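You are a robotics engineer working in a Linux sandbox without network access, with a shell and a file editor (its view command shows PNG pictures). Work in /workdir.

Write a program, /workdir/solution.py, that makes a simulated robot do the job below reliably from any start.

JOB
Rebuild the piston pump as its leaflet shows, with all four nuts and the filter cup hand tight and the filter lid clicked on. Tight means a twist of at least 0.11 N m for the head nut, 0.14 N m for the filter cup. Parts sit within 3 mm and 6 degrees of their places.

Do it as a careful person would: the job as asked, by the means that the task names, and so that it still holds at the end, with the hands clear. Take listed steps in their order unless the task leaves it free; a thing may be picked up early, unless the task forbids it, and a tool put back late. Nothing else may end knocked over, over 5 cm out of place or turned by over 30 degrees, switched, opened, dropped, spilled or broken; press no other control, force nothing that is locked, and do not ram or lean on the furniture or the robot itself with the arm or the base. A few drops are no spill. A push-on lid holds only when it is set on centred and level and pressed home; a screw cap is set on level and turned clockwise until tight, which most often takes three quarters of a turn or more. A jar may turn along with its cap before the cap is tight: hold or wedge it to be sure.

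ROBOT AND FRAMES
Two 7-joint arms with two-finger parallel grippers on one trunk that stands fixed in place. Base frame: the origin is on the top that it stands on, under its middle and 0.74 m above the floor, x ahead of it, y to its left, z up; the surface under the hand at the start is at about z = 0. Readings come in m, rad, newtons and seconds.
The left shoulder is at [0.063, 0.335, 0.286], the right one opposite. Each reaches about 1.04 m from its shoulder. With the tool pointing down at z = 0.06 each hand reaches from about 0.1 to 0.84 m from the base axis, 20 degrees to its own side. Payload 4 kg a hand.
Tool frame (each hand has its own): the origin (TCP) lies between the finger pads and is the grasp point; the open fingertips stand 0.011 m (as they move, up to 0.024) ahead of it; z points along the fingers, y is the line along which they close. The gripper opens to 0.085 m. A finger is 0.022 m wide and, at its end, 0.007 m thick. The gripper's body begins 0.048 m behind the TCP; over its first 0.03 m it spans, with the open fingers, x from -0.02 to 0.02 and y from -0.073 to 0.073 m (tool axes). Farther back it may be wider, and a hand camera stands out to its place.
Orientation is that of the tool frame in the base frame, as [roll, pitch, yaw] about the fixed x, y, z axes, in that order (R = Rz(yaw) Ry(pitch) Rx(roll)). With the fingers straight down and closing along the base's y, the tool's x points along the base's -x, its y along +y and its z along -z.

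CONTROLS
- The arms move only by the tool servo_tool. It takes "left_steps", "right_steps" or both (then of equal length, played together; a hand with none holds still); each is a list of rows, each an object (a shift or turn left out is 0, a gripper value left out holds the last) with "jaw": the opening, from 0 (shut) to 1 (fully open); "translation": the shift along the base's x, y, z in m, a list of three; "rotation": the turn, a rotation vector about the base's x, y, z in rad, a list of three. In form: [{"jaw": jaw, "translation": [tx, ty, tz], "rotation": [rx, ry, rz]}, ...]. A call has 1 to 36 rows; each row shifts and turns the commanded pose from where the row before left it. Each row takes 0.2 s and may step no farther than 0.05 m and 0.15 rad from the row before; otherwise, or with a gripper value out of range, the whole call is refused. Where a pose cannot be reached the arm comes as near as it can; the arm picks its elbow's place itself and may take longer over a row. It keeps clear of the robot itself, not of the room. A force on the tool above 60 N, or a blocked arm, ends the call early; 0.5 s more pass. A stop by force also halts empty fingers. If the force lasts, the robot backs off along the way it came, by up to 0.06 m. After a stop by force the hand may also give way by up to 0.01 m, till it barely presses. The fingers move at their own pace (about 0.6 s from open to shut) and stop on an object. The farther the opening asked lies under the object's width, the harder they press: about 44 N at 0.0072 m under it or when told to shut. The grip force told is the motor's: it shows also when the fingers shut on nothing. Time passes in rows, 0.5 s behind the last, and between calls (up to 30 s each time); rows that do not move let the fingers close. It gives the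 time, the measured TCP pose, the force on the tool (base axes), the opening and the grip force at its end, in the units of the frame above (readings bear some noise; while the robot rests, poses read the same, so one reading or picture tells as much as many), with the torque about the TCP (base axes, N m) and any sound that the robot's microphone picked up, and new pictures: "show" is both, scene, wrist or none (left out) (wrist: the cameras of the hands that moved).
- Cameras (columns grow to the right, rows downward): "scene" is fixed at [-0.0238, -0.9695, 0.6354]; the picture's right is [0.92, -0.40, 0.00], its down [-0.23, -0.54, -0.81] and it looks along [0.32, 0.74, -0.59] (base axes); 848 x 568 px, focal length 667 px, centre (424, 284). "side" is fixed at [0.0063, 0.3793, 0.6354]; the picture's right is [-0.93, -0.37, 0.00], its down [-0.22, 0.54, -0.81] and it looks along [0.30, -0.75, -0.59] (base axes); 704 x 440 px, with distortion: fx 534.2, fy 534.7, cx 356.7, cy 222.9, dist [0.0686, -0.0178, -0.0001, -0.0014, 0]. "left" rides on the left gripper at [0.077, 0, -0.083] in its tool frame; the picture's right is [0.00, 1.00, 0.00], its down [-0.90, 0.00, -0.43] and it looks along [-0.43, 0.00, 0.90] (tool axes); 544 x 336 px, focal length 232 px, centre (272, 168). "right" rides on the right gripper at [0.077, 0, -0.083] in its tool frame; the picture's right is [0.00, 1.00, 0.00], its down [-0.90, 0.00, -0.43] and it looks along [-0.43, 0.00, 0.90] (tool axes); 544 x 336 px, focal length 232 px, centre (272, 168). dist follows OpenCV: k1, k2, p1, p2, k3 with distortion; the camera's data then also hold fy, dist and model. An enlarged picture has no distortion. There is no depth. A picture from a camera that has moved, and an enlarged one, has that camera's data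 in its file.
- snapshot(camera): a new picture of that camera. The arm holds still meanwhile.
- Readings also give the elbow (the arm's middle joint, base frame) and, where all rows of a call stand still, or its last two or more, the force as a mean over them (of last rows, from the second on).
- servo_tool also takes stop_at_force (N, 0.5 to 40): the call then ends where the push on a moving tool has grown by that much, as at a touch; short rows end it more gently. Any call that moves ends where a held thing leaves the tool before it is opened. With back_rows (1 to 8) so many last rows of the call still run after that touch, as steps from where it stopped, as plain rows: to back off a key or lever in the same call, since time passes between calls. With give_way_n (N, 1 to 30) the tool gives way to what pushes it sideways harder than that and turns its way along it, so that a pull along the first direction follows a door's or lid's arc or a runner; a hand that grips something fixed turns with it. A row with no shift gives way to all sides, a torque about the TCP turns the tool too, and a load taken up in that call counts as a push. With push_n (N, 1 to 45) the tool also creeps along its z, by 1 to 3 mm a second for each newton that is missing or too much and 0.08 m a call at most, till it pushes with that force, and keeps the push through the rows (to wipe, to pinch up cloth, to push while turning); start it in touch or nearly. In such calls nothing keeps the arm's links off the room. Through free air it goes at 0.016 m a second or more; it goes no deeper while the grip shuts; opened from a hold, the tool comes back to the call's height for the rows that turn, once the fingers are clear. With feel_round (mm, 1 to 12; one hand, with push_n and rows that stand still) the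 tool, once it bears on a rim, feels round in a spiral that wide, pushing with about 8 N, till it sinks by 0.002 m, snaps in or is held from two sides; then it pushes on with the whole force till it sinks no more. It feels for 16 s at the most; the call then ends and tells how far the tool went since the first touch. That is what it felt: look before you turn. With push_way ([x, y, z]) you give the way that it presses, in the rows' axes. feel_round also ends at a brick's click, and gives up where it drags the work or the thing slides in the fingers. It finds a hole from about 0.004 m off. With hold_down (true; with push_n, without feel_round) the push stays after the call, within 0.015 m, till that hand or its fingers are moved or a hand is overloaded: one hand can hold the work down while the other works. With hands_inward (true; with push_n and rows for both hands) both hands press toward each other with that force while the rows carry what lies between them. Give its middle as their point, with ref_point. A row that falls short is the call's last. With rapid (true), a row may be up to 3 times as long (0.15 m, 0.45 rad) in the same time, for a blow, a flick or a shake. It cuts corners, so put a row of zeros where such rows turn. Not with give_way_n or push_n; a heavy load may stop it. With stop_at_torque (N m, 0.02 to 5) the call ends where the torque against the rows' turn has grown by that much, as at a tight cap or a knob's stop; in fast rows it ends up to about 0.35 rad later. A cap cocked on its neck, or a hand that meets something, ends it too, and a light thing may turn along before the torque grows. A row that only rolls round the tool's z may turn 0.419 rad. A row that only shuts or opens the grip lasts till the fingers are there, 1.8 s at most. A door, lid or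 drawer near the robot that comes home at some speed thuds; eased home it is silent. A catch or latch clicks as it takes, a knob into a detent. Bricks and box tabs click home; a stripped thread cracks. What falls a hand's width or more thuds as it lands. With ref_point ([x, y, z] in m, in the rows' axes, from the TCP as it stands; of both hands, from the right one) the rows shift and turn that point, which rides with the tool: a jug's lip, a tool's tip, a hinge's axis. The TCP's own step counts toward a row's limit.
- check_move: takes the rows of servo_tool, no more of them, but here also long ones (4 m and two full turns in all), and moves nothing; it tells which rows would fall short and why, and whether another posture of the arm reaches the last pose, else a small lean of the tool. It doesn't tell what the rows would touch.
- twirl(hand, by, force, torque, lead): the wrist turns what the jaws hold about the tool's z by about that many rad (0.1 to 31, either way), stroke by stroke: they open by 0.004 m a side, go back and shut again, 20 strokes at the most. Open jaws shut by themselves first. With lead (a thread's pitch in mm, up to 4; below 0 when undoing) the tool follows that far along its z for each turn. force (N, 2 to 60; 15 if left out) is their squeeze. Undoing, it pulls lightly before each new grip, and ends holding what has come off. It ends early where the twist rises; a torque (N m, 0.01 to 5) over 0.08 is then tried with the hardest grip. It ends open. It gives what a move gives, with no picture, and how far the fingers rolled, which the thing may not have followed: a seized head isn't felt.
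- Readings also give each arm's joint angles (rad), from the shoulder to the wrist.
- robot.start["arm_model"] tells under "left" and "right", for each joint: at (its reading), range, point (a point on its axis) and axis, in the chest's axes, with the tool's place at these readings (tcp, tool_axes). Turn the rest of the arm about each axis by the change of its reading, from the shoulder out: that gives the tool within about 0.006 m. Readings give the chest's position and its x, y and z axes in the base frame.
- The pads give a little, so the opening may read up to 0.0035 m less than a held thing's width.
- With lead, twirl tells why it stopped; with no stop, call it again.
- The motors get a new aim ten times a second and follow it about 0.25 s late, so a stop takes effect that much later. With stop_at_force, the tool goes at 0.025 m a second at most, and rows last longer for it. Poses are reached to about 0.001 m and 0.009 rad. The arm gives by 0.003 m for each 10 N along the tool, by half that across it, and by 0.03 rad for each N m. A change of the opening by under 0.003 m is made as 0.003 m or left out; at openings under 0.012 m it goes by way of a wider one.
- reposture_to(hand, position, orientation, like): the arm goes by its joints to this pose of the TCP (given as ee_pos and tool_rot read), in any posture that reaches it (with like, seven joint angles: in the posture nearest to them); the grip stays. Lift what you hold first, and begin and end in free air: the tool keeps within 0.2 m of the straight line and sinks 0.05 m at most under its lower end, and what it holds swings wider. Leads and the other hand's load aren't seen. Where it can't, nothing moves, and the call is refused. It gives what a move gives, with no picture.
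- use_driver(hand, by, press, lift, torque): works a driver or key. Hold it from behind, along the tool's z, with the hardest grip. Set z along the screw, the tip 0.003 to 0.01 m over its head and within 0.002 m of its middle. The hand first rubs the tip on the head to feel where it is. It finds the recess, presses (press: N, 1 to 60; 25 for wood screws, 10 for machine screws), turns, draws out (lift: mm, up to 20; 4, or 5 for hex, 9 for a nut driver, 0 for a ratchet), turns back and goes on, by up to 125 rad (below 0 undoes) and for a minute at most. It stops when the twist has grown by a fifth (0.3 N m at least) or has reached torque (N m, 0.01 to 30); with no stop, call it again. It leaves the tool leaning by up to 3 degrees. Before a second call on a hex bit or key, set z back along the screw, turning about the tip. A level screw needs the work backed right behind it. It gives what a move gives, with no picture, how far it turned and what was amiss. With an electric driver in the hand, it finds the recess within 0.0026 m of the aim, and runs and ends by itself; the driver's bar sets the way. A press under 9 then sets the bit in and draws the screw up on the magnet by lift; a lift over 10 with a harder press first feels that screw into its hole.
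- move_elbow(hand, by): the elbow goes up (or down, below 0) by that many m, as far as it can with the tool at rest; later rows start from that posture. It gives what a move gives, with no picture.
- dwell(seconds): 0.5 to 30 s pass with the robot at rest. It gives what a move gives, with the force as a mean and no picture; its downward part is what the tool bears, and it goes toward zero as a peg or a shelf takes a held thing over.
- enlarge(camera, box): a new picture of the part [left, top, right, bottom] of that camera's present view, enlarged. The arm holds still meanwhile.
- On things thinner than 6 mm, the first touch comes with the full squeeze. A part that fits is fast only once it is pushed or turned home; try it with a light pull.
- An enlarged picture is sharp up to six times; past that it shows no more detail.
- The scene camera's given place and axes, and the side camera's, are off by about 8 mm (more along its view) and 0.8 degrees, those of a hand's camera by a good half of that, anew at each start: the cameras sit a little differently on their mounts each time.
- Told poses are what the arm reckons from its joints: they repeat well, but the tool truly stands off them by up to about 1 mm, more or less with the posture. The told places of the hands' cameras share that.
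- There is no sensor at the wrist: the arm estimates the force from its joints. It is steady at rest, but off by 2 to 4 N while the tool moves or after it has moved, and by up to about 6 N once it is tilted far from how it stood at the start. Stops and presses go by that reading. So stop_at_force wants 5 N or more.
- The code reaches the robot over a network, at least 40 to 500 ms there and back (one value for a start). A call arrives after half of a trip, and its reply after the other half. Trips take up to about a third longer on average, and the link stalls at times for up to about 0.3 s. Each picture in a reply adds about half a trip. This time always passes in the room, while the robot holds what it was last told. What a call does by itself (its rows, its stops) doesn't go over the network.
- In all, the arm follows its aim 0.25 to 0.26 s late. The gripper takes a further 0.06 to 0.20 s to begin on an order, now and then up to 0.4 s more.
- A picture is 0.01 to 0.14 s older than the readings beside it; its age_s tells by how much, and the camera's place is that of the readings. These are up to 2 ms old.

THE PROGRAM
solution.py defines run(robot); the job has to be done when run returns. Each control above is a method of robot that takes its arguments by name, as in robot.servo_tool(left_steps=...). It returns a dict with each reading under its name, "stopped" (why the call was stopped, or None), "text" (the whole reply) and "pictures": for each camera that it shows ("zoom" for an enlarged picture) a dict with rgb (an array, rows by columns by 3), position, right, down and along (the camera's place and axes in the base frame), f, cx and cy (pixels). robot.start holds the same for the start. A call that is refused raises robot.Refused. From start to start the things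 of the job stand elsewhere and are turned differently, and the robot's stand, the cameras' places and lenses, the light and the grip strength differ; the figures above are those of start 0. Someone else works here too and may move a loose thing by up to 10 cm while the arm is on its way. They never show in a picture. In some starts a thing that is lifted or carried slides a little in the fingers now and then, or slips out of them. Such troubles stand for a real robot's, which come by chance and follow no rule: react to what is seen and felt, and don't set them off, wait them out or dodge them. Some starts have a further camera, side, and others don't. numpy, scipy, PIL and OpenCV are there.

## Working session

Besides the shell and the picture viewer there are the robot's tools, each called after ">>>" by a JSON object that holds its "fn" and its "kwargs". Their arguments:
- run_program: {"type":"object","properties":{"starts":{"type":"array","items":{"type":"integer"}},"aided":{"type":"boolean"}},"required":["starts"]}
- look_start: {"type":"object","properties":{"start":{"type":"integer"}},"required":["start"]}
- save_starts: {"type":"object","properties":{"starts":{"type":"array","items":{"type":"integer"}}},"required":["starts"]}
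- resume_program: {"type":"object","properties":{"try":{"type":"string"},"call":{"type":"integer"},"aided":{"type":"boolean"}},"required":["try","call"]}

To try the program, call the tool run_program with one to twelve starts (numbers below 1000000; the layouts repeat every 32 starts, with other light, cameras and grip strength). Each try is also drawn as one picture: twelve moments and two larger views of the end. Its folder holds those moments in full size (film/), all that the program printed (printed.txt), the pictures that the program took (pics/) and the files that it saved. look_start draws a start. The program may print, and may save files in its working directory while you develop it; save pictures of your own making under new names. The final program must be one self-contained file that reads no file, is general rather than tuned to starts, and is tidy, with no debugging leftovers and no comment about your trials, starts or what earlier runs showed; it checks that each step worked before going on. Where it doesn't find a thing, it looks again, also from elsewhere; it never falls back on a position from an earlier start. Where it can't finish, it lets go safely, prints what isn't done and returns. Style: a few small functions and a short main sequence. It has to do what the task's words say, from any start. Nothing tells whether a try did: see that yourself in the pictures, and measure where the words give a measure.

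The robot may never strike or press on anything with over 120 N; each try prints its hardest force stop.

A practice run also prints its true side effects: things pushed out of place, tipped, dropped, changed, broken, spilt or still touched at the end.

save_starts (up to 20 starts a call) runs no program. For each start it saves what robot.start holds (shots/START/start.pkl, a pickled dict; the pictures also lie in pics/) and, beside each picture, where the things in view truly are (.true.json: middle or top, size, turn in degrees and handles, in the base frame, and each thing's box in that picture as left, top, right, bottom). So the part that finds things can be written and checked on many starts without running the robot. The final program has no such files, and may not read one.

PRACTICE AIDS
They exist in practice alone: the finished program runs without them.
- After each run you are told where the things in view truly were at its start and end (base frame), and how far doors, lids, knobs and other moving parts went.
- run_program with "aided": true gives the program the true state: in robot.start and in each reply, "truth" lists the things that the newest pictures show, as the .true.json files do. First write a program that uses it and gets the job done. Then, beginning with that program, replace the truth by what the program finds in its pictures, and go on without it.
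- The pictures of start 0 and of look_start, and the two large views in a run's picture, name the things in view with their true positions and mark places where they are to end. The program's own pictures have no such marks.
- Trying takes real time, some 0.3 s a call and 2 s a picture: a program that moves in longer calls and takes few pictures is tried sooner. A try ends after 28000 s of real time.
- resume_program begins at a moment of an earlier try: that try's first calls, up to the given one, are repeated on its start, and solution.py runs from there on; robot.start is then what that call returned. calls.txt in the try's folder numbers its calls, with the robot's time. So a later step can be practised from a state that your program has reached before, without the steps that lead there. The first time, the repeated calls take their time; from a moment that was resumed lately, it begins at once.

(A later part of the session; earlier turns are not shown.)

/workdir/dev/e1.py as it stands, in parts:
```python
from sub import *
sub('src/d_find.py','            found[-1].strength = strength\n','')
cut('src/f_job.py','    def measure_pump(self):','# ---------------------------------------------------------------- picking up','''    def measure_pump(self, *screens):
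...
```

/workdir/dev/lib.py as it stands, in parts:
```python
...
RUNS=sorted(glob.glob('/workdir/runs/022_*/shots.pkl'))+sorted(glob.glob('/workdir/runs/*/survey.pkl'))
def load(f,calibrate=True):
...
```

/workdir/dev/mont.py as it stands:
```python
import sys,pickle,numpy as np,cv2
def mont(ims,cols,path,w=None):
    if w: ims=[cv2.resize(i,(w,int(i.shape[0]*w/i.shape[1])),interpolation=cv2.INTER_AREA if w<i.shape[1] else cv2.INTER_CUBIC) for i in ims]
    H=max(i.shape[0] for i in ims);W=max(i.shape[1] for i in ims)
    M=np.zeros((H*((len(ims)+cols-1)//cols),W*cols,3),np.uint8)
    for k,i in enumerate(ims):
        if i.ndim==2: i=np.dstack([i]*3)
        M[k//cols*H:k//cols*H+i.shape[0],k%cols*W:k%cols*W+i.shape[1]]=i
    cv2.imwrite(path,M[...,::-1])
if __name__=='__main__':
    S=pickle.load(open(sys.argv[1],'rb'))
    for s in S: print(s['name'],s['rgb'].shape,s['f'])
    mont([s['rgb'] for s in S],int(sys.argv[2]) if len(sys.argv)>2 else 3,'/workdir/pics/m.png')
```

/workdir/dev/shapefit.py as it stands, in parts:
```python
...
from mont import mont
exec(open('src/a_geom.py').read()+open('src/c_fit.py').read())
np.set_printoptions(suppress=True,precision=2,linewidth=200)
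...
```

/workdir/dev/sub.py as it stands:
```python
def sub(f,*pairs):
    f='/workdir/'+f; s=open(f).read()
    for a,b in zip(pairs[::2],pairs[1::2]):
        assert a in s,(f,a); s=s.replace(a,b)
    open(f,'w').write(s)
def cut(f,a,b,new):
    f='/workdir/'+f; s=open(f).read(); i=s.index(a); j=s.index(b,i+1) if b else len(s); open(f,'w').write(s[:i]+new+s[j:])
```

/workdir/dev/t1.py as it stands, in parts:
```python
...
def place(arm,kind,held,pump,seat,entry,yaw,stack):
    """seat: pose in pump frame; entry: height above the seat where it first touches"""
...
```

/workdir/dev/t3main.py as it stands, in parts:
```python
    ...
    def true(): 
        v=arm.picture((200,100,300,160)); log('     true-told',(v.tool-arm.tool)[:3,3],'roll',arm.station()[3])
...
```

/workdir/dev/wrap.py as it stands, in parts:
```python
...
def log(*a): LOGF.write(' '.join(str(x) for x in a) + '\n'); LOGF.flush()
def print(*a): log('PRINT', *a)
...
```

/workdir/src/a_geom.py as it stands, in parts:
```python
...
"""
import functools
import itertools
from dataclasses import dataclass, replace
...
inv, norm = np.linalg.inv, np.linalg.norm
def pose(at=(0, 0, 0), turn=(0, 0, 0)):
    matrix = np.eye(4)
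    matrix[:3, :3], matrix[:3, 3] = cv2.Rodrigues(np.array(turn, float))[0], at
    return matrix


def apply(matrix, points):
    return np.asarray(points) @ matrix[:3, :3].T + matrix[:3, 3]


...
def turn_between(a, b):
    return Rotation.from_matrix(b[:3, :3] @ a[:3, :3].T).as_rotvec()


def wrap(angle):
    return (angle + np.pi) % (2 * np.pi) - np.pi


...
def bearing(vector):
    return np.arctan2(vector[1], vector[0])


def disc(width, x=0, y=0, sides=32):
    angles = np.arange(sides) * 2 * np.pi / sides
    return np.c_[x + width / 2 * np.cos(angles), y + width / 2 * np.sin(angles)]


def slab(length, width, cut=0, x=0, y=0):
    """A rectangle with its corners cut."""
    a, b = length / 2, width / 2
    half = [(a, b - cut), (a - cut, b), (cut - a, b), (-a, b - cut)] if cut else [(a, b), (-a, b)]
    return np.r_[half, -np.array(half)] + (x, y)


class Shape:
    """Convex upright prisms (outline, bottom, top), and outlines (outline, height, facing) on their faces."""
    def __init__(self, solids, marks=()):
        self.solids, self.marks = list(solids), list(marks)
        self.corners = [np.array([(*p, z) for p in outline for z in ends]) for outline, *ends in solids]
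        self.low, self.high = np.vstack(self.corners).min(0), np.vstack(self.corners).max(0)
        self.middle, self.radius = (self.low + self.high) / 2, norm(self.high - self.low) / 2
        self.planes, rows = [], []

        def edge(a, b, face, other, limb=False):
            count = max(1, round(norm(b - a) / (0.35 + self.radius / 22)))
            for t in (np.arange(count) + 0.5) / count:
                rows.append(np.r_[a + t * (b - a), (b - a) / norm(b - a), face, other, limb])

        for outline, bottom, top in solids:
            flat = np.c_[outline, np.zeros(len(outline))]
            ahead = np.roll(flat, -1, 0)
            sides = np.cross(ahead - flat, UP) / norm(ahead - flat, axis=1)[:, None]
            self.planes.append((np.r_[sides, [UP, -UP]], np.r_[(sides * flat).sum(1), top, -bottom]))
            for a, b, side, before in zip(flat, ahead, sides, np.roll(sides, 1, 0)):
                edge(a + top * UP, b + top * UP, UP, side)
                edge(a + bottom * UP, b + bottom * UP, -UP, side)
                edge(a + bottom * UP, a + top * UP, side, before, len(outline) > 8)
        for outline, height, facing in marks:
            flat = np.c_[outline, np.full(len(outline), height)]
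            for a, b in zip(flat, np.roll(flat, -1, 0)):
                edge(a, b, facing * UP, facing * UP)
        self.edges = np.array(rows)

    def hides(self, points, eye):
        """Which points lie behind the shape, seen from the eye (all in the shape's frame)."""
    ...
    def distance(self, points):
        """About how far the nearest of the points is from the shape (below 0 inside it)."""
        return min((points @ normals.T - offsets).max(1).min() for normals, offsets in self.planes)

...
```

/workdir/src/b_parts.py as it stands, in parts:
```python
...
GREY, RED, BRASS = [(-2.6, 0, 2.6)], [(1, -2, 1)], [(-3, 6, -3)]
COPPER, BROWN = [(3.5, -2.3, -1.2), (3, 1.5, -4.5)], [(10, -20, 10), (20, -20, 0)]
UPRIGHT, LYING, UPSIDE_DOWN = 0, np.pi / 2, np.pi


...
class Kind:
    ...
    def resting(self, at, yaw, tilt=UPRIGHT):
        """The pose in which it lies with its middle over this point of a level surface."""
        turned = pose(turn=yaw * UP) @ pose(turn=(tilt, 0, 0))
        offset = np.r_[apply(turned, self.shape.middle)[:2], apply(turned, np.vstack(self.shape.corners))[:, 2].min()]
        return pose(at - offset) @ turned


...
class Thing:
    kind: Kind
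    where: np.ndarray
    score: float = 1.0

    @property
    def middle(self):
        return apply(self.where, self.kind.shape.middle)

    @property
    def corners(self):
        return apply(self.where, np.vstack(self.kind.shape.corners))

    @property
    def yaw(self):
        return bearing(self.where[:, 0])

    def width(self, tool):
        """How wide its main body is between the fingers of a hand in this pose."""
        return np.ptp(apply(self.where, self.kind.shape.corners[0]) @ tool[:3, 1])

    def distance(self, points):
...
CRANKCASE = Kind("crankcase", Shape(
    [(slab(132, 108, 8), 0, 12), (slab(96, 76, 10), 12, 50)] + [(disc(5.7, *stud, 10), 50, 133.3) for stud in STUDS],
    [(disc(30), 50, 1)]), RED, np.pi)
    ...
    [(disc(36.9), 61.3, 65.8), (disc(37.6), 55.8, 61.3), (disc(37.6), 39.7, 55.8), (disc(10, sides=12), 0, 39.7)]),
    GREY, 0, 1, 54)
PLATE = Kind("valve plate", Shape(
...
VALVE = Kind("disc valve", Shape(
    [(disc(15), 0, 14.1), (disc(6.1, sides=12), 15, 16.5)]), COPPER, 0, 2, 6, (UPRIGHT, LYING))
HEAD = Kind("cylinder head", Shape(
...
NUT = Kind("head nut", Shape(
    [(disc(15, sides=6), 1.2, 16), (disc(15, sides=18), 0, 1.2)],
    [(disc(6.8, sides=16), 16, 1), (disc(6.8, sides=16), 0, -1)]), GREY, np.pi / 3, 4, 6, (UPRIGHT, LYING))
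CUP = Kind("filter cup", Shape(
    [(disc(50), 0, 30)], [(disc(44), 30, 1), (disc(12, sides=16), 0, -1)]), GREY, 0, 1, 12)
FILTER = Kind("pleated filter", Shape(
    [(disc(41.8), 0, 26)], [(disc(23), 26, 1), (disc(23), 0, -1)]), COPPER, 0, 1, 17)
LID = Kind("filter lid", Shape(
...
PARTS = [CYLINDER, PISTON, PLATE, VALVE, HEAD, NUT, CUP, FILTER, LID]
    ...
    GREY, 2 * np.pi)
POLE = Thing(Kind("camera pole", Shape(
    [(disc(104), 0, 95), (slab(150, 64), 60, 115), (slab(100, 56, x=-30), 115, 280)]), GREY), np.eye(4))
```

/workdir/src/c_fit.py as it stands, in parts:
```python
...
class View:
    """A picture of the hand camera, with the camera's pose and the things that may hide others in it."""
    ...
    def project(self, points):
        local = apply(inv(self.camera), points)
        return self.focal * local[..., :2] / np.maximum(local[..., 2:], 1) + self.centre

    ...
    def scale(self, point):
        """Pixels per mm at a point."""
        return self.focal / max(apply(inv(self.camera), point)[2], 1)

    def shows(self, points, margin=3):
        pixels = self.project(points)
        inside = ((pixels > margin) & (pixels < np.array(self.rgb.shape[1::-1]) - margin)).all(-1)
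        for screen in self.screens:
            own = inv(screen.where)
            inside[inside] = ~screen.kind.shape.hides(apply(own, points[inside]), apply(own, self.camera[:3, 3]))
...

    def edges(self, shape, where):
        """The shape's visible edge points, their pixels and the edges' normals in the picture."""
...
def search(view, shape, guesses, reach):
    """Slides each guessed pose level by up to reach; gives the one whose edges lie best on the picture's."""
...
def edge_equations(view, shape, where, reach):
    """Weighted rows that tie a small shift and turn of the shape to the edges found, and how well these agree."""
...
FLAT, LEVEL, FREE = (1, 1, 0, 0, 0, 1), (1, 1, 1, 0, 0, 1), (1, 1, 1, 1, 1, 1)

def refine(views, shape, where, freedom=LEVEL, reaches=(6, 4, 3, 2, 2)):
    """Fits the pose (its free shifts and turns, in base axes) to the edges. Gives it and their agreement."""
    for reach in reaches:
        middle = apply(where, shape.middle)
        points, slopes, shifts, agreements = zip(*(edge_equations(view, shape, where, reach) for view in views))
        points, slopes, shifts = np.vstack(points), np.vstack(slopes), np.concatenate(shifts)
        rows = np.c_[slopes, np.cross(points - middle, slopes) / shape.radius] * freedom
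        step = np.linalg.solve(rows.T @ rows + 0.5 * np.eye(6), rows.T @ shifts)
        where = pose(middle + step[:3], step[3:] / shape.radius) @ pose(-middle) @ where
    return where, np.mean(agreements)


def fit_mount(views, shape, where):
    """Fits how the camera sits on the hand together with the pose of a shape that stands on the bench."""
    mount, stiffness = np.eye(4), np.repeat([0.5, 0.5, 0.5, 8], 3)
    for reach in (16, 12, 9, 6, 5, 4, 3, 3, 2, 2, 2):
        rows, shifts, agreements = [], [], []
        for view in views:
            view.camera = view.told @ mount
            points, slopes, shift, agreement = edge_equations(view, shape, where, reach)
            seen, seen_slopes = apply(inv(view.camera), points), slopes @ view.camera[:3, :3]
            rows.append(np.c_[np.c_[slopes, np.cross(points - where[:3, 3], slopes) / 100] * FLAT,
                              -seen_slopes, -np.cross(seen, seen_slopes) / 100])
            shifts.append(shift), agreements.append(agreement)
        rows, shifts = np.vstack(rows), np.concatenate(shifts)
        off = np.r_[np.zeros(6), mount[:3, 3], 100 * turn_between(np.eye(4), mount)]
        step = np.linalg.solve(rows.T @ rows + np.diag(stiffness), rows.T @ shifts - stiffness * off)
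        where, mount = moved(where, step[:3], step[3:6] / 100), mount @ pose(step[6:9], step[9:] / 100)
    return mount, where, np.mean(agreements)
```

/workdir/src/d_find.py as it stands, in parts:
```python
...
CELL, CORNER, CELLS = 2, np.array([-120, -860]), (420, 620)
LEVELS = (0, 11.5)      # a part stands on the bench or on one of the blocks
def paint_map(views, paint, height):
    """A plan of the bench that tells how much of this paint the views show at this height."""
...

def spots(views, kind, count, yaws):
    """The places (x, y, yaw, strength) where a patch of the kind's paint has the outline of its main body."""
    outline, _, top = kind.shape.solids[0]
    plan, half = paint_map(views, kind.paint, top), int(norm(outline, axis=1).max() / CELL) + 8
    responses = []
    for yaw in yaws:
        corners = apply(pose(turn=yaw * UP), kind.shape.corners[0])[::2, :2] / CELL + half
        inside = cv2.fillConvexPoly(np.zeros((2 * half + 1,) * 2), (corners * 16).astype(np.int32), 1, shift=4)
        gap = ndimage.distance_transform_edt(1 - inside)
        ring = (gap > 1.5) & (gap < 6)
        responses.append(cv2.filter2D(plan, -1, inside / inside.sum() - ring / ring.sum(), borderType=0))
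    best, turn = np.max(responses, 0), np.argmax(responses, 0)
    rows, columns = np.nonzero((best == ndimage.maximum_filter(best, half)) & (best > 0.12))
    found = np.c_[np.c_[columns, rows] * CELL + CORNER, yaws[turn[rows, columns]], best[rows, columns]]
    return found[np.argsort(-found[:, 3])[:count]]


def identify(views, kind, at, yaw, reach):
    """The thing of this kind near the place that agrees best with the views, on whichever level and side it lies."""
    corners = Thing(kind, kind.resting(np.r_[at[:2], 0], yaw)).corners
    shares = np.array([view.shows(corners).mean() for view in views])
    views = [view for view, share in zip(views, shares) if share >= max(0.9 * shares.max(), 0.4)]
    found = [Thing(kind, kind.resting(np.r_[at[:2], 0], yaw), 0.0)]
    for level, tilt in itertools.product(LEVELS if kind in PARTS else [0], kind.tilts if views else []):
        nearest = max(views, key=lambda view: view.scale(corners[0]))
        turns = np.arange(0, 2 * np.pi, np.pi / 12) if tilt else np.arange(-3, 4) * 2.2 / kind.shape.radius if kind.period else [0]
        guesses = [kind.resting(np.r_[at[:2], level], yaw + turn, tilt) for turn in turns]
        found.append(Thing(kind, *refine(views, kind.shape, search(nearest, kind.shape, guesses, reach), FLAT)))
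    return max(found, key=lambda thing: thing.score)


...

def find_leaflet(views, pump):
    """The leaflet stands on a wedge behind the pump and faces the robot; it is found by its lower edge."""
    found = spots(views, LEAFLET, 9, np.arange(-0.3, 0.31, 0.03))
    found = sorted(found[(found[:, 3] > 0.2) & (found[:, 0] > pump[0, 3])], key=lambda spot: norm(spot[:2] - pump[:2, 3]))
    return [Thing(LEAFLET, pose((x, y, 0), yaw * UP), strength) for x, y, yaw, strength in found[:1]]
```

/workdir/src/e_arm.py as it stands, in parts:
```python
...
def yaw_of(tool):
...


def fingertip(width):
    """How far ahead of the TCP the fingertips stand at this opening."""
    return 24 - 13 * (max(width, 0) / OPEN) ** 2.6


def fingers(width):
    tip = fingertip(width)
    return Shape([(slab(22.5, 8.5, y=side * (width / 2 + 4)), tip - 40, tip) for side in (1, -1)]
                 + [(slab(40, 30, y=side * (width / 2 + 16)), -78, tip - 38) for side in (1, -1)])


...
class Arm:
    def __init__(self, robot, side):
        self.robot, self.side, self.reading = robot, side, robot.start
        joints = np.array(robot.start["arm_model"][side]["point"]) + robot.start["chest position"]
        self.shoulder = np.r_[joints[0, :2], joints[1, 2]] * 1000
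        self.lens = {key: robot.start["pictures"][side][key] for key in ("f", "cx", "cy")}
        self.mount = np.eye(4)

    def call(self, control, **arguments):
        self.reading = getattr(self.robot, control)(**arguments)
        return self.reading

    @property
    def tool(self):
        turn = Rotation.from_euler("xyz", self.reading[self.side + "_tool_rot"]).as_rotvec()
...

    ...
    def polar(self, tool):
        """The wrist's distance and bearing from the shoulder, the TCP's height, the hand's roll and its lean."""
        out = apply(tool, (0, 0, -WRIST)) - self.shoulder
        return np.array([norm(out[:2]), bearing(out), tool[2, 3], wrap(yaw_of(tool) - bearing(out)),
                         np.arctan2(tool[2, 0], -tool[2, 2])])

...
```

```bash
cd /workdir; cat dev/lib.py dev/sub.py lg.sh; cat dev/s2.py | head -50; grep -h -o "heard.*" runs/02[2-5]*/log.txt | sort | uniq -c; ls runs/*/survey*.pkl | wc -l; du -sh runs
```

```text
import sys,glob,pickle,time
sys.path.insert(0,'/workdir/dev')
from mont import mont
for f in sorted(glob.glob('/workdir/src/[a-z]_*.py')): exec(compile(open(f).read(),f,'exec'))
np.set_printoptions(suppress=True,precision=2,linewidth=200)
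RUNS=sorted(glob.glob('/workdir/runs/022_*/shots.pkl'))+sorted(glob.glob('/workdir/runs/*/survey.pkl'))
def load(f,calibrate=True):
    D=pickle.load(open(f,'rb')); S=D['shots']; T={}
    for s in S:
        for t in s.get('truth',[]):
            if 'centre' in t: T[(t['name'],round(t['centre'][0],2),round(t['centre'][1],2))]=t
    T=list(T.values()); V=[View(s,np.eye(4)) for s in S]
    t=[t for t in T if t['name']=='pump crankcase'][0]
    pump=pose((t['centre'][0]*1e3-8,t['centre'][1]*1e3,0),(0,0,-np.pi/2))
    if not calibrate: return V,T,pump
    mount,p,sc=fit_mount([v for v in V if v.shows(pump[None,:3,3])[0]],CRANKCASE.shape,pump)
    for v in V: v.camera=v.told@mount
    return V,T,p,mount,sc,pump
def true_pose(t): return pose(np.r_[t['centre'][:2],t['foot_top_z'][0]]*1e3,(0,0,np.radians(t['yaw'])))
KINDS={k.name:k for k in PARTS}
def sub(f,*pairs):
    f='/workdir/'+f; s=open(f).read()
    for a,b in zip(pairs[::2],pairs[1::2]):
        assert a in s,(f,a); s=s.replace(a,b)
    open(f,'w').write(s)
def cut(f,a,b,new):
    f='/workdir/'+f; s=open(f).read(); i=s.index(a); j=s.index(b,i+1) if b else len(s); open(f,'w').write(s[:i]+new+s[j:])
#!/bin/bash
# lg.sh run_dir [from_pattern] : compact log
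sed -E 's/ \|q .* el [0-9.]+ \|//; s/servo //' runs/$1/log.txt | cut -c1-${W:-190}
from s1 import *
V,st=views('023_start72',0)
for v in V[1:4]:
    base=pose((282,-117,149.3),(0,0,np.pi/2)); print(np.degrees(np.arctan2(v.tool[2,0],-v.tool[2,2])))
    g=[moved(base,dz*UP,t*v.tool[:3,1]) for dz in np.arange(0,-20,-2.5) for t in (0,-.1,.1)]
    w,s=refine([v],CYLINDER.shape,search(v,CYLINDER.shape,g,8),FREE); print(desc(w),s, desc(inv(v.tool)@w))
      1 heard: snap stopped in row 2 (right hand): it sank and bears again, or is held from two sides; the commanded pose is now the measured one
      1 heard: thud
61
1.7G	runs
```

```bash
cd /workdir/dev; cat > c2.py <<'E'
from lib import *
import collections
R=collections.defaultdict(list)
for f in sorted(glob.glob('/workdir/runs/02[2-5]*/survey1.pkl')):
    D=pickle.load(open(f,'rb')); V=[View(s,D['mount']) for s in D['shots']]
    bench=np.median(np.log([v.rgb[::8,::8]+10 for v in V]),(0,1,2))
    for v,s in zip(V,D['shots']):
        for t in s.get('truth',[]):
            if 'centre' in t and any(k in t['name'] for k in('valve','spring','filter')) and 'plate' not in t['name']:
                p=np.array(t['centre'])*1e3
                if 'pleated' in t['name']: p=p+(15,0,12)
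                else: p=p+(0,0,4)
                if v.shows(p[None],10)[0]:
                    c=v.project(p).round().astype(int); R[t['name'].rstrip('0123456789 ')].append(np.log(v.rgb[c[1]-2:c[1]+3,c[0]-2:c[0]+3]+10).mean((0,1))-bench)
for k,a in R.items():
    a=np.array(a); print(k,len(a),'R-G',np.percentile(a[:,0]-a[:,1],[2,25,50,75,98]),'G-B',np.percentile(a[:,1]-a[:,2],[2,25,50,75,98]))
E
python c2.py; ls /workdir/shots | head -3; ls /workdir/shots | wc -l
```

```text
0
1
10
32
```

```bash
cd /workdir/dev; python - <<'E'
from lib import *
f=sorted(glob.glob('/workdir/runs/*/survey*.pkl')); print(f[:3],f[-3:])
D=pickle.load(open('/workdir/runs/025_start75/survey1.pkl','rb')); print([len(s.get('truth',[])) for s in D['shots']])
print(RUNS[:40])
import json
t=json.load(open(glob.glob('/workdir/shots/1/pics/*scene*.true.json')[0])); 
for x in (t if isinstance(t,list) else t.get('things',t)): print(x)
E
```

```text
['/workdir/runs/023_start66/survey1.pkl', '/workdir/runs/023_start66/survey2.pkl', '/workdir/runs/023_start66/survey3.pkl'] ['/workdir/runs/025_start74/survey1.pkl', '/workdir/runs/025_start74/survey2.pkl', '/workdir/runs/025_start75/survey1.pkl']
[0, 0, 0, 0, 0, 0, 0, 0, 0, 0, 0, 0, 0, 0]
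['/workdir/runs/022_start32/shots.pkl', '/workdir/runs/022_start37/shots.pkl', '/workdir/runs/022_start41/shots.pkl', '/workdir/runs/022_start46/shots.pkl', '/workdir/runs/022_start52/shots.pkl', '/workdir/runs/022_start53/shots.pkl', '/workdir/runs/022_start58/shots.pkl', '/workdir/runs/022_start59/shots.pkl']
{'name': 'finned cylinder', 'centre': [0.19, -0.115, 0.022], 'size': [0.078, 0.056, 0.044], 'yaw': 114.0, 'tilt': 0, 'foot_top_z': [0.0, 0.044], 'box': [298, 302, 361, 368]}
{'name': 'piston', 'centre': [0.445, 0.123, 0.033], 'size': [0.038, 0.038, 0.066], 'yaw': 93.0, 'tilt': 0, 'foot_top_z': [0.0, 0.066], 'box': [429, 184, 451, 222]}
{'name': 'valve plate', 'centre': [0.383, -0.072, 0.016], 'size': [0.078, 0.056, 0.008], 'yaw': -107.0, 'tilt': 0, 'foot_top_z': [0.012, 0.02], 'box': [426, 272, 466, 309]}
{'name': 'disc valve', 'centre': [0.451, -0.16, 0.008], 'size': [0.015, 0.015, 0.016], 'yaw': -179.0, 'tilt': 0, 'foot_top_z': [0.0, 0.017], 'box': [503, 314, 514, 328]}
{'name': 'disc valve', 'centre': [0.312, -0.027, 0.008], 'size': [0.015, 0.015, 0.016], 'yaw': 80.0, 'tilt': 0, 'foot_top_z': [0.0, 0.017], 'box': [388, 280, 397, 292]}
{'name': 'cylinder head', 'centre': [0.191, 0.012, 0.018], 'size': [0.078, 0.056, 0.035], 'yaw': 46.0, 'tilt': 0, 'foot_top_z': [0.0, 0.035], 'box': [283, 263, 338, 310]}
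{'name': 'pleated filter', 'centre': [0.374, -0.325, 0.013], 'size': [0.042, 0.042, 0.026], 'yaw': -94.0, 'tilt': 0, 'foot_top_z': [0.0, 0.026], 'box': [490, 395, 524, 432]}
{'name': 'head nut', 'centre': [0.151, -0.412, 0.008], 'size': [0.015, 0.015, 0.016], 'yaw': 87.0, 'tilt': 0, 'foot_top_z': [0.0, 0.016], 'box': [353, 513, 367, 531]}
{'name': 'head nut', 'centre': [0.254, -0.425, 0.019], 'size': [0.015, 0.015, 0.016], 'yaw': -19.0, 'tilt': 0, 'foot_top_z': [0.011, 0.027], 'box': [441, 491, 454, 510]}
{'name': 'head nut', 'centre': [0.212, -0.352, 0.008], 'size': [0.015, 0.015, 0.016], 'yaw': -151.0, 'tilt': 0, 'foot_top_z': [0.0, 0.016], 'box': [388, 457, 400, 474]}
{'name': 'head nut', 'centre': [0.183, -0.222, 0.008], 'size': [0.015, 0.015, 0.016], 'yaw': -26.0, 'tilt': 0, 'foot_top_z': [0.0, 0.016], 'box': [339, 387, 351, 404]}
{'name': 'filter cup', 'centre': [0.457, -0.22, 0.015], 'size': [0.05, 0.05, 0.03], 'yaw': 67.0, 'tilt': 0, 'foot_top_z': [0.0, 0.03], 'box': [512, 324, 549, 363]}
{'name': 'filter lid', 'centre': [0.45, -0.333, 0.009], 'size': [0.057, 0.057, 0.018], 'yaw': -164.0, 'tilt': 0, 'foot_top_z': [0.0, 0.018], 'box': [539, 386, 584, 427]}
{'name': 'pump leaflet', 'centre': [0.614, -0.205, 0.133], 'size': [0.42, 0.193, 0.265], 'yaw': -90.0, 'tilt': 0, 'foot_top_z': [0.0, 0.265], 'box': [504, 92, 779, 443]}
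{'name': 'short plate rest', 'centre': [0.383, -0.072, 0.006], 'size': [0.09, 0.039, 0.012], 'yaw': -107.0, 'tilt': 0, 'foot_top_z': [0.0, 0.012], 'box': [434, 309, 460, 316]}
{'name': 'piston block', 'centre': [0.395, 0.057, 0.016], 'size': [0.06, 0.06, 0.031], 'yaw': -90.0, 'tilt': 0, 'foot_top_z': [0.0, 0.031], 'box': [402, 220, 448, 262]}
```

```bash
cd /workdir/dev; cat > c2.py <<'E'
from lib import *
import collections
R=collections.defaultdict(list)
for f in RUNS:
    V,T,p,mount,sc,_=load(f)
    bench=np.median(np.log([v.rgb[::8,::8]+10 for v in V if v.rgb.shape==V[0].rgb.shape]),(0,1,2))
    for v in V:
        for t in T:
            if any(k in t['name'] for k in('valve','spring','pleated')) and 'plate' not in t['name']:
                p=np.array(t['centre'])*1e3
                if 'pleated' in t['name']: p=p+(16,0,12)
                elif 'spring' in t['name']: p=p+(6,0,4)
                else: p=p+(0,0,4)
                if v.shows(p[None],10)[0] and not CRANKCASE.shape.hides(apply(inv(_),p[None]),apply(inv(_),v.camera[:3,3]))[0]:
                    c=v.project(p).round().astype(int); R[t['name']].append(np.log(v.rgb[c[1]-2:c[1]+3,c[0]-2:c[0]+3]+10).mean((0,1))-bench)
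for k,a in R.items():
    a=np.array(a); print(k,len(a),'R-G',np.percentile(a[:,0]-a[:,1],[2,25,50,75,98]),'G-B',np.percentile(a[:,1]-a[:,2],[2,25,50,75,98]))
E
python c2.py
```

```text
pleated filter 25 R-G [0.43 0.47 0.49 0.51 0.53] G-B [0.07 0.09 0.13 0.16 0.23]
disc valve 74 R-G [-0.28 -0.11 -0.03  0.09  0.21] G-B [-0.37 -0.25 -0.16 -0.06  0.1 ]
spring bolt 17 R-G [-0.2  -0.18 -0.1  -0.08 -0.04] G-B [-0.39 -0.36 -0.28 -0.27 -0.21]
clutch spring 36 R-G [0.32 0.54 0.59 0.64 0.72] G-B [-0.26 -0.21 -0.19 -0.15 -0.06]
```

```bash
cd /workdir/dev; cat > c3.py <<'E'
from lib import *
ims=[]
for f in RUNS[:8]:
    V,T,p,mount,sc,_=load(f)
    for name in ('disc valve','clutch spring'):
        c=[(v.scale(np.array(t['centre'])*1e3),v,np.array(t['centre'])*1e3) for v in V for t in T if t['name']==name and v.shows(np.array(t['centre'])[None]*1e3,30)[0]]
        if not c: continue
        s,v,p=max(c,key=lambda a:a[0]); x,y=v.project(p).astype(int); h=int(18*s)
        im=v.rgb[max(y-h,0):y+h,max(x-h,0):x+h].astype(np.uint8); ims.append(cv2.resize(im,(200,200)))
mont(ims,8,'/tmp/m.jpg',200)
E
python c3.py
```

```text
(no output)
```

View /tmp/m.jpg

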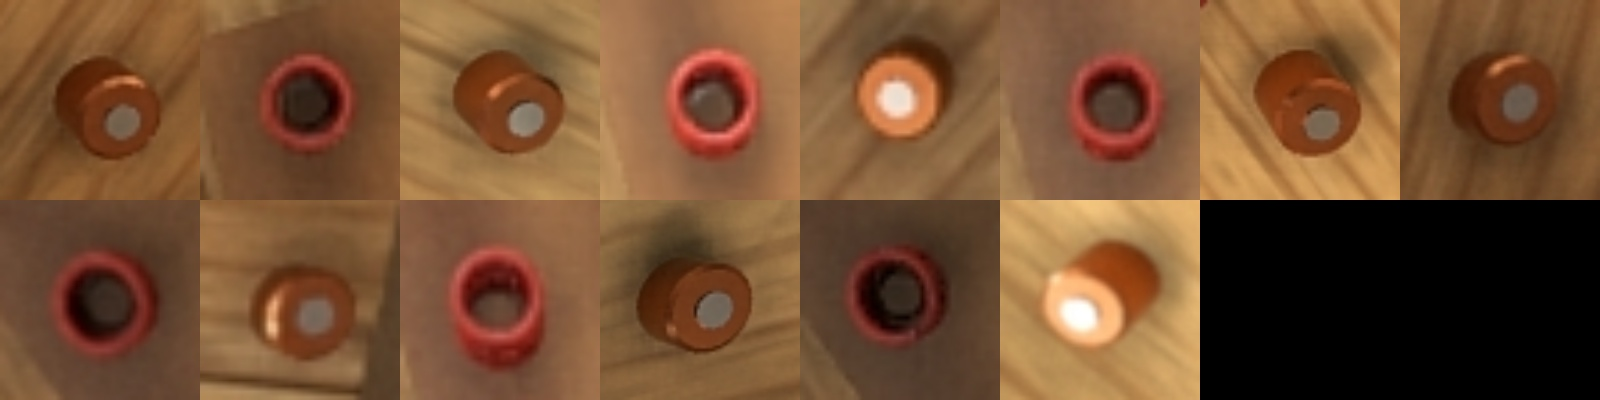

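```bash
cd /workdir/dev; cat > c2.py <<'E'
from lib import *
import collections
for f in RUNS:
    V,T,p,mount,sc,_=load(f); V=[v for v in V if v.rgb.shape==V[0].rgb.shape][:14]
    out=[]
    for paint in (COPPER,[(3.5,-2.3,-1.2),(2,4,-6)],[(3.5,-2.3,-1.2),(1.5,4.5,-6)],[(3.5,-2.3,-1.2),(2,6,-8)]):
        o=[]
        for kind,names in ((VALVE,('disc valve','clutch spring')),(FILTER,('pleated filter',))):
            S=spots(V,replace(kind,paint=paint),60,np.zeros(1))
            for n in names:
                s=[max([q[3] for q in S if norm(q[:2]-np.array(t['centre'][:2])*1e3)<9],default=0) for t in T if t['name']==n]
                o.append('%s %.2f'%(n[:2],(max if 'spring' in n else min)(s,default=0)))
        out.append(' '.join(o))
    print(' | '.join(out))
E
python c2.py
```

```text
di 0.39 cl 0.46 pl 0.65 | di 0.38 cl 0.13 pl 0.64 | di 0.38 cl 0.00 pl 0.62 | di 0.39 cl 0.00 pl 0.64
di 0.51 cl 0.47 pl 0.70 | di 0.50 cl 0.16 pl 0.69 | di 0.50 cl 0.00 pl 0.68 | di 0.50 cl 0.00 pl 0.69
di 0.46 cl 0.49 pl 0.65 | di 0.44 cl 0.14 pl 0.64 | di 0.43 cl 0.00 pl 0.63 | di 0.44 cl 0.00 pl 0.65
di 0.48 cl 0.00 pl 0.67 | di 0.47 cl 0.00 pl 0.66 | di 0.47 cl 0.00 pl 0.65 | di 0.47 cl 0.00 pl 0.66
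di 0.41 cl 0.51 pl 0.80 | di 0.40 cl 0.00 pl 0.79 | di 0.39 cl 0.00 pl 0.78 | di 0.40 cl 0.00 pl 0.79
di 0.41 cl 0.57 pl 0.78 | di 0.41 cl 0.18 pl 0.77 | di 0.40 cl 0.00 pl 0.76 | di 0.41 cl 0.00 pl 0.77
di 0.52 cl 0.40 pl 0.74 | di 0.50 cl 0.00 pl 0.73 | di 0.49 cl 0.00 pl 0.71 | di 0.50 cl 0.00 pl 0.73
di 0.35 cl 0.00 pl 0.65 | di 0.34 cl 0.00 pl 0.65 | di 0.34 cl 0.00 pl 0.64 | di 0.34 cl 0.00 pl 0.65
```

```bash
cd /workdir; cp -r src src_bak_025; cd dev; cat > ed1.py <<'E'
from sub import *
sub('src/a_geom.py',
'import functools\n','import contextlib\nimport functools\n',
'''        self.middle, self.radius = (self.low + self.high) / 2, norm(self.high - self.low) / 2
''','''        bulks = [np.ptp(corners, axis=0).prod() for corners in self.corners]
        self.middle = np.average([corners.mean(0) for corners in self.corners], 0, bulks)
        self.radius = norm(np.vstack(self.corners) - self.middle, axis=1).max()
''',
'''        self.low, self.high = np.vstack(self.corners).min(0), np.vstack(self.corners).max(0)
''','''        self.top = max(top for _, _, top in solids)
''')
sub('src/b_parts.py',
'(3, 1.5, -4.5)','(1.5, 4.5, -6)',
'UPRIGHT, LYING, UPSIDE_DOWN = 0, np.pi / 2, np.pi\n','UPRIGHT, LYING, UPSIDE_DOWN = ANY_SIDE = 0, np.pi / 2, np.pi\n',
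'''    def width(self, tool):''','''    @property
    def foot(self):
        return self.corners[:, 2].min()

    @property
    def tilt(self):
        return round(np.arccos(np.clip(self.where[2, 2], -1, 1)) / LYING) * LYING

    def width(self, tool):''',
'GREY, 0, 1, 54)','GREY, 0, 1, 54, (UPRIGHT, LYING))',
'''    [(disc(15), 0, 14.1), (disc(6.1, sides=12), 15, 16.5)]), COPPER, 0, 2, 6, (UPRIGHT, LYING))''',
'''    [(disc(15), 0.9, 14.2), (disc(12.6), 0, 0.9), (disc(6.1, sides=12), 15, 16.6)], [(disc(13.2), 15, 1)]),
    COPPER, 0, 2, 6, ANY_SIDE)''',
'''    [(disc(15, sides=6), 1.2, 16), (disc(15, sides=18), 0, 1.2)],
    [(disc(6.8, sides=16), 16, 1), (disc(6.8, sides=16), 0, -1)]), GREY, np.pi / 3, 4, 6, (UPRIGHT, LYING))''',
'''    [(disc(14.8, sides=6), 1.7, 16), (disc(15, sides=18), 0.2, 1.7)],
    [(disc(6.6, sides=16), 16, 1), (disc(6.6, sides=16), 0.2, -1)]), GREY, np.pi / 3, 4, 6, ANY_SIDE)''',
'GREY, 0, 1, 12)','GREY, 0, 1, 12, ANY_SIDE)',
'''    [(disc(41.8), 0, 26)], [(disc(23), 26, 1), (disc(23), 0, -1)]), COPPER, 0, 1, 17)''',
'''    [(disc(42), 23.9, 25.7), (disc(42), 0.3, 2.1), (disc(40.2), 2.1, 23.9)],
    [(disc(22.9), 25.7, 1), (disc(22.9), 0.3, -1)]), COPPER, 0, 1, 17, (UPRIGHT, LYING))''',
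'POLE = Thing(','PULLEY = Kind("pulley", Shape([(slab(56, 14, y=y), 3, 59) for y in (63, -63)]), GREY)      # on either side\nPOLE = Thing(')
cut('src/c_fit.py','def refine(','def fit_mount','''def refine(views, shape, where, freedom=LEVEL, reaches=(6, 4, 3, 2, 2), held=None):
    """Fits the pose (its free shifts and turns, in base axes) to the edges. Gives it and their agreement.

    A held thing is tied to the pose in which it was gripped: firmly sideways, and loosely where it can slide or turn.
    """
    for reach in reaches:
        middle, stiffness, off = apply(where, shape.middle), np.full(6, 0.5), np.zeros(6)
        if held is not None:
            off = np.r_[middle - apply(held, shape.middle), turn_between(held, where) * shape.radius]
            stiffness = 200 / (1 + (off * (0, 0, 1, 1, 1, 1) / 1.5) ** 2)
        points, slopes, shifts, agreements = zip(*(edge_equations(view, shape, where, reach) for view in views))
        points, slopes, shifts = np.vstack(points), np.vstack(slopes), np.concatenate(shifts)
        rows = np.c_[slopes, np.cross(points - middle, slopes) / shape.radius] * freedom
        step = np.linalg.solve(rows.T @ rows + np.diag(stiffness), rows.T @ shifts - stiffness * off)
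        where = pose(middle + step[:3], step[3:] / shape.radius) @ pose(-middle) @ where
    return where, np.mean(agreements)


''')
cut('src/d_find.py','def spots(','    responses = []','''def spots(views, kind, count, yaws, tilt=UPRIGHT):
    """The places (x, y, yaw, strength) where a patch of the kind's paint has the outline of its main body."""
    outline, _, top = kind.shape.solids[0]
    half = int(norm(outline, axis=1).max() / CELL) + 8
    plan = paint_map(views, kind.paint, 0.7 * np.ptp(outline[:, 1]) if tilt == LYING else top)
''')
cut('src/d_find.py','def identify(','def find_leaflet','''def identify(views, kind, at, yaw, reach, tilts):
    """The thing of this kind near the place that agrees best with the views, on whichever level and side it lies."""
    found = [Thing(kind, kind.resting(np.r_[at[:2], 0], yaw, tilts[0]), 0.0)]
    shares = np.array([view.shows(found[0].corners).mean() for view in views])
    views = [view for view, share in zip(views, shares) if share >= max(0.9 * shares.max(), 0.4)]
    for level, tilt in itertools.product(LEVELS if kind in PARTS else [0], tilts if views else []):
        nearest = max(views, key=lambda view: view.scale(found[0].middle))
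        turns = np.arange(-3, 4) * 1.8 / kind.shape.radius if kind.period else [0]
        guesses = [kind.resting(np.r_[at[:2], level], yaw + turn, tilt)
                   for turn in (np.arange(24) * np.pi / 12 if tilt == LYING else turns)]
        where, score = refine(views, kind.shape, search(nearest, kind.shape, guesses, reach), FLAT)
        found.append(Thing(kind, where, score * (0.92 if tilt else 1)))
    return max(found, key=lambda thing: thing.score)


def find(views, kinds):
    """The things of these kinds that the views may show, the likeliest first, and no two in one place."""
    found, kept = [], []
    for kind, tilt in [(kind, tilt) for kind in kinds for tilt in kind.tilts[:2]]:
        yaws = np.arange(0, kind.period, 0.1) if kind.period > 1.1 else np.zeros(1)
        for x, y, yaw, strength in spots(views, kind, 10 + 3 * kind.count, yaws, tilt):
            found.append(identify(views, kind, (x, y), yaw, 12, [tilt]))
            found[-1].score *= min(1, 0.5 + strength)
    for thing in sorted(found, key=lambda thing: -thing.score):
        if thing.score > 0.25 and all(other.distance(thing.middle[None]) > 3 for other in kept):
            kept.append(thing)
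    return kept


''')
sub('src/e_arm.py',
'''    return Shape([(slab(22.5, 8.5, y=side * (width / 2 + 4)), tip - 40, tip) for side in (1, -1)]
                 + [(slab(40, 30, y=side * (width / 2 + 16)), -78, tip - 38) for side in (1, -1)])''',
'''    return Shape([(slab(breadth, thickness, y=side * (width + thickness - 0.5) / 2), low, high) for side in (1, -1)
                  for breadth, thickness, low, high in
                  ((22.5, 8.5, tip - 8, tip), (22.5, 15, tip - 38, tip - 8), (40, 31, -78, tip - 38))])''',
'''def fingertip(width):''','''def lean_of(tool):
    return np.arctan2(tool[2, 0], -tool[2, 2])


def fingertip(width):''',
'''        return np.array([norm(out[:2]), bearing(out), tool[2, 3], wrap(yaw_of(tool) - bearing(out)),
                         np.arctan2(tool[2, 0], -tool[2, 2])])''',
'''        return np.array([norm(out[:2]), bearing(out), tool[2, 3], wrap(yaw_of(tool) - bearing(out)), lean_of(tool)])''',
'''        self.mount = np.eye(4)
''','''        self.mount, self.heard = np.eye(4), ""
''',
'''        self.reading = getattr(self.robot, control)(**arguments)
        return self.reading
''','''        self.reading = getattr(self.robot, control)(**arguments)
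        self.heard += self.reading["text"].partition("heard:")[2].partition("\\n")[0]
        return self.reading
''',
'''    @property
    def twist(self):
        """The torque with which the work resists a clockwise turn."""
        return self.reading[self.side + "_moment"][2]

    def holds(self, width):
        return abs(self.width - width) < 3.5 and self.reading[self.side + "_grasp_force"] > 6
''','''    def holds(self, width, within=3.5):
        return abs(self.width - width) < within and self.reading[self.side + "_grasp_force"] > 6
''')
E
python ed1.py; grep -n "\.high\|\.low" ../src/*.py
```

```text
../src/f_job.py:127:        top = pump.kind.shape.high[2]
../src/f_job.py:266:    arm, clear = bench.arm, max(bench.pump.kind.shape.high[2] + 16, step.entry + 10)
../src/f_job.py:331:                shape = Shape([(kind.shape.solids[0][0], kind.shape.high[2] - 0.2, kind.shape.high[2])])
```

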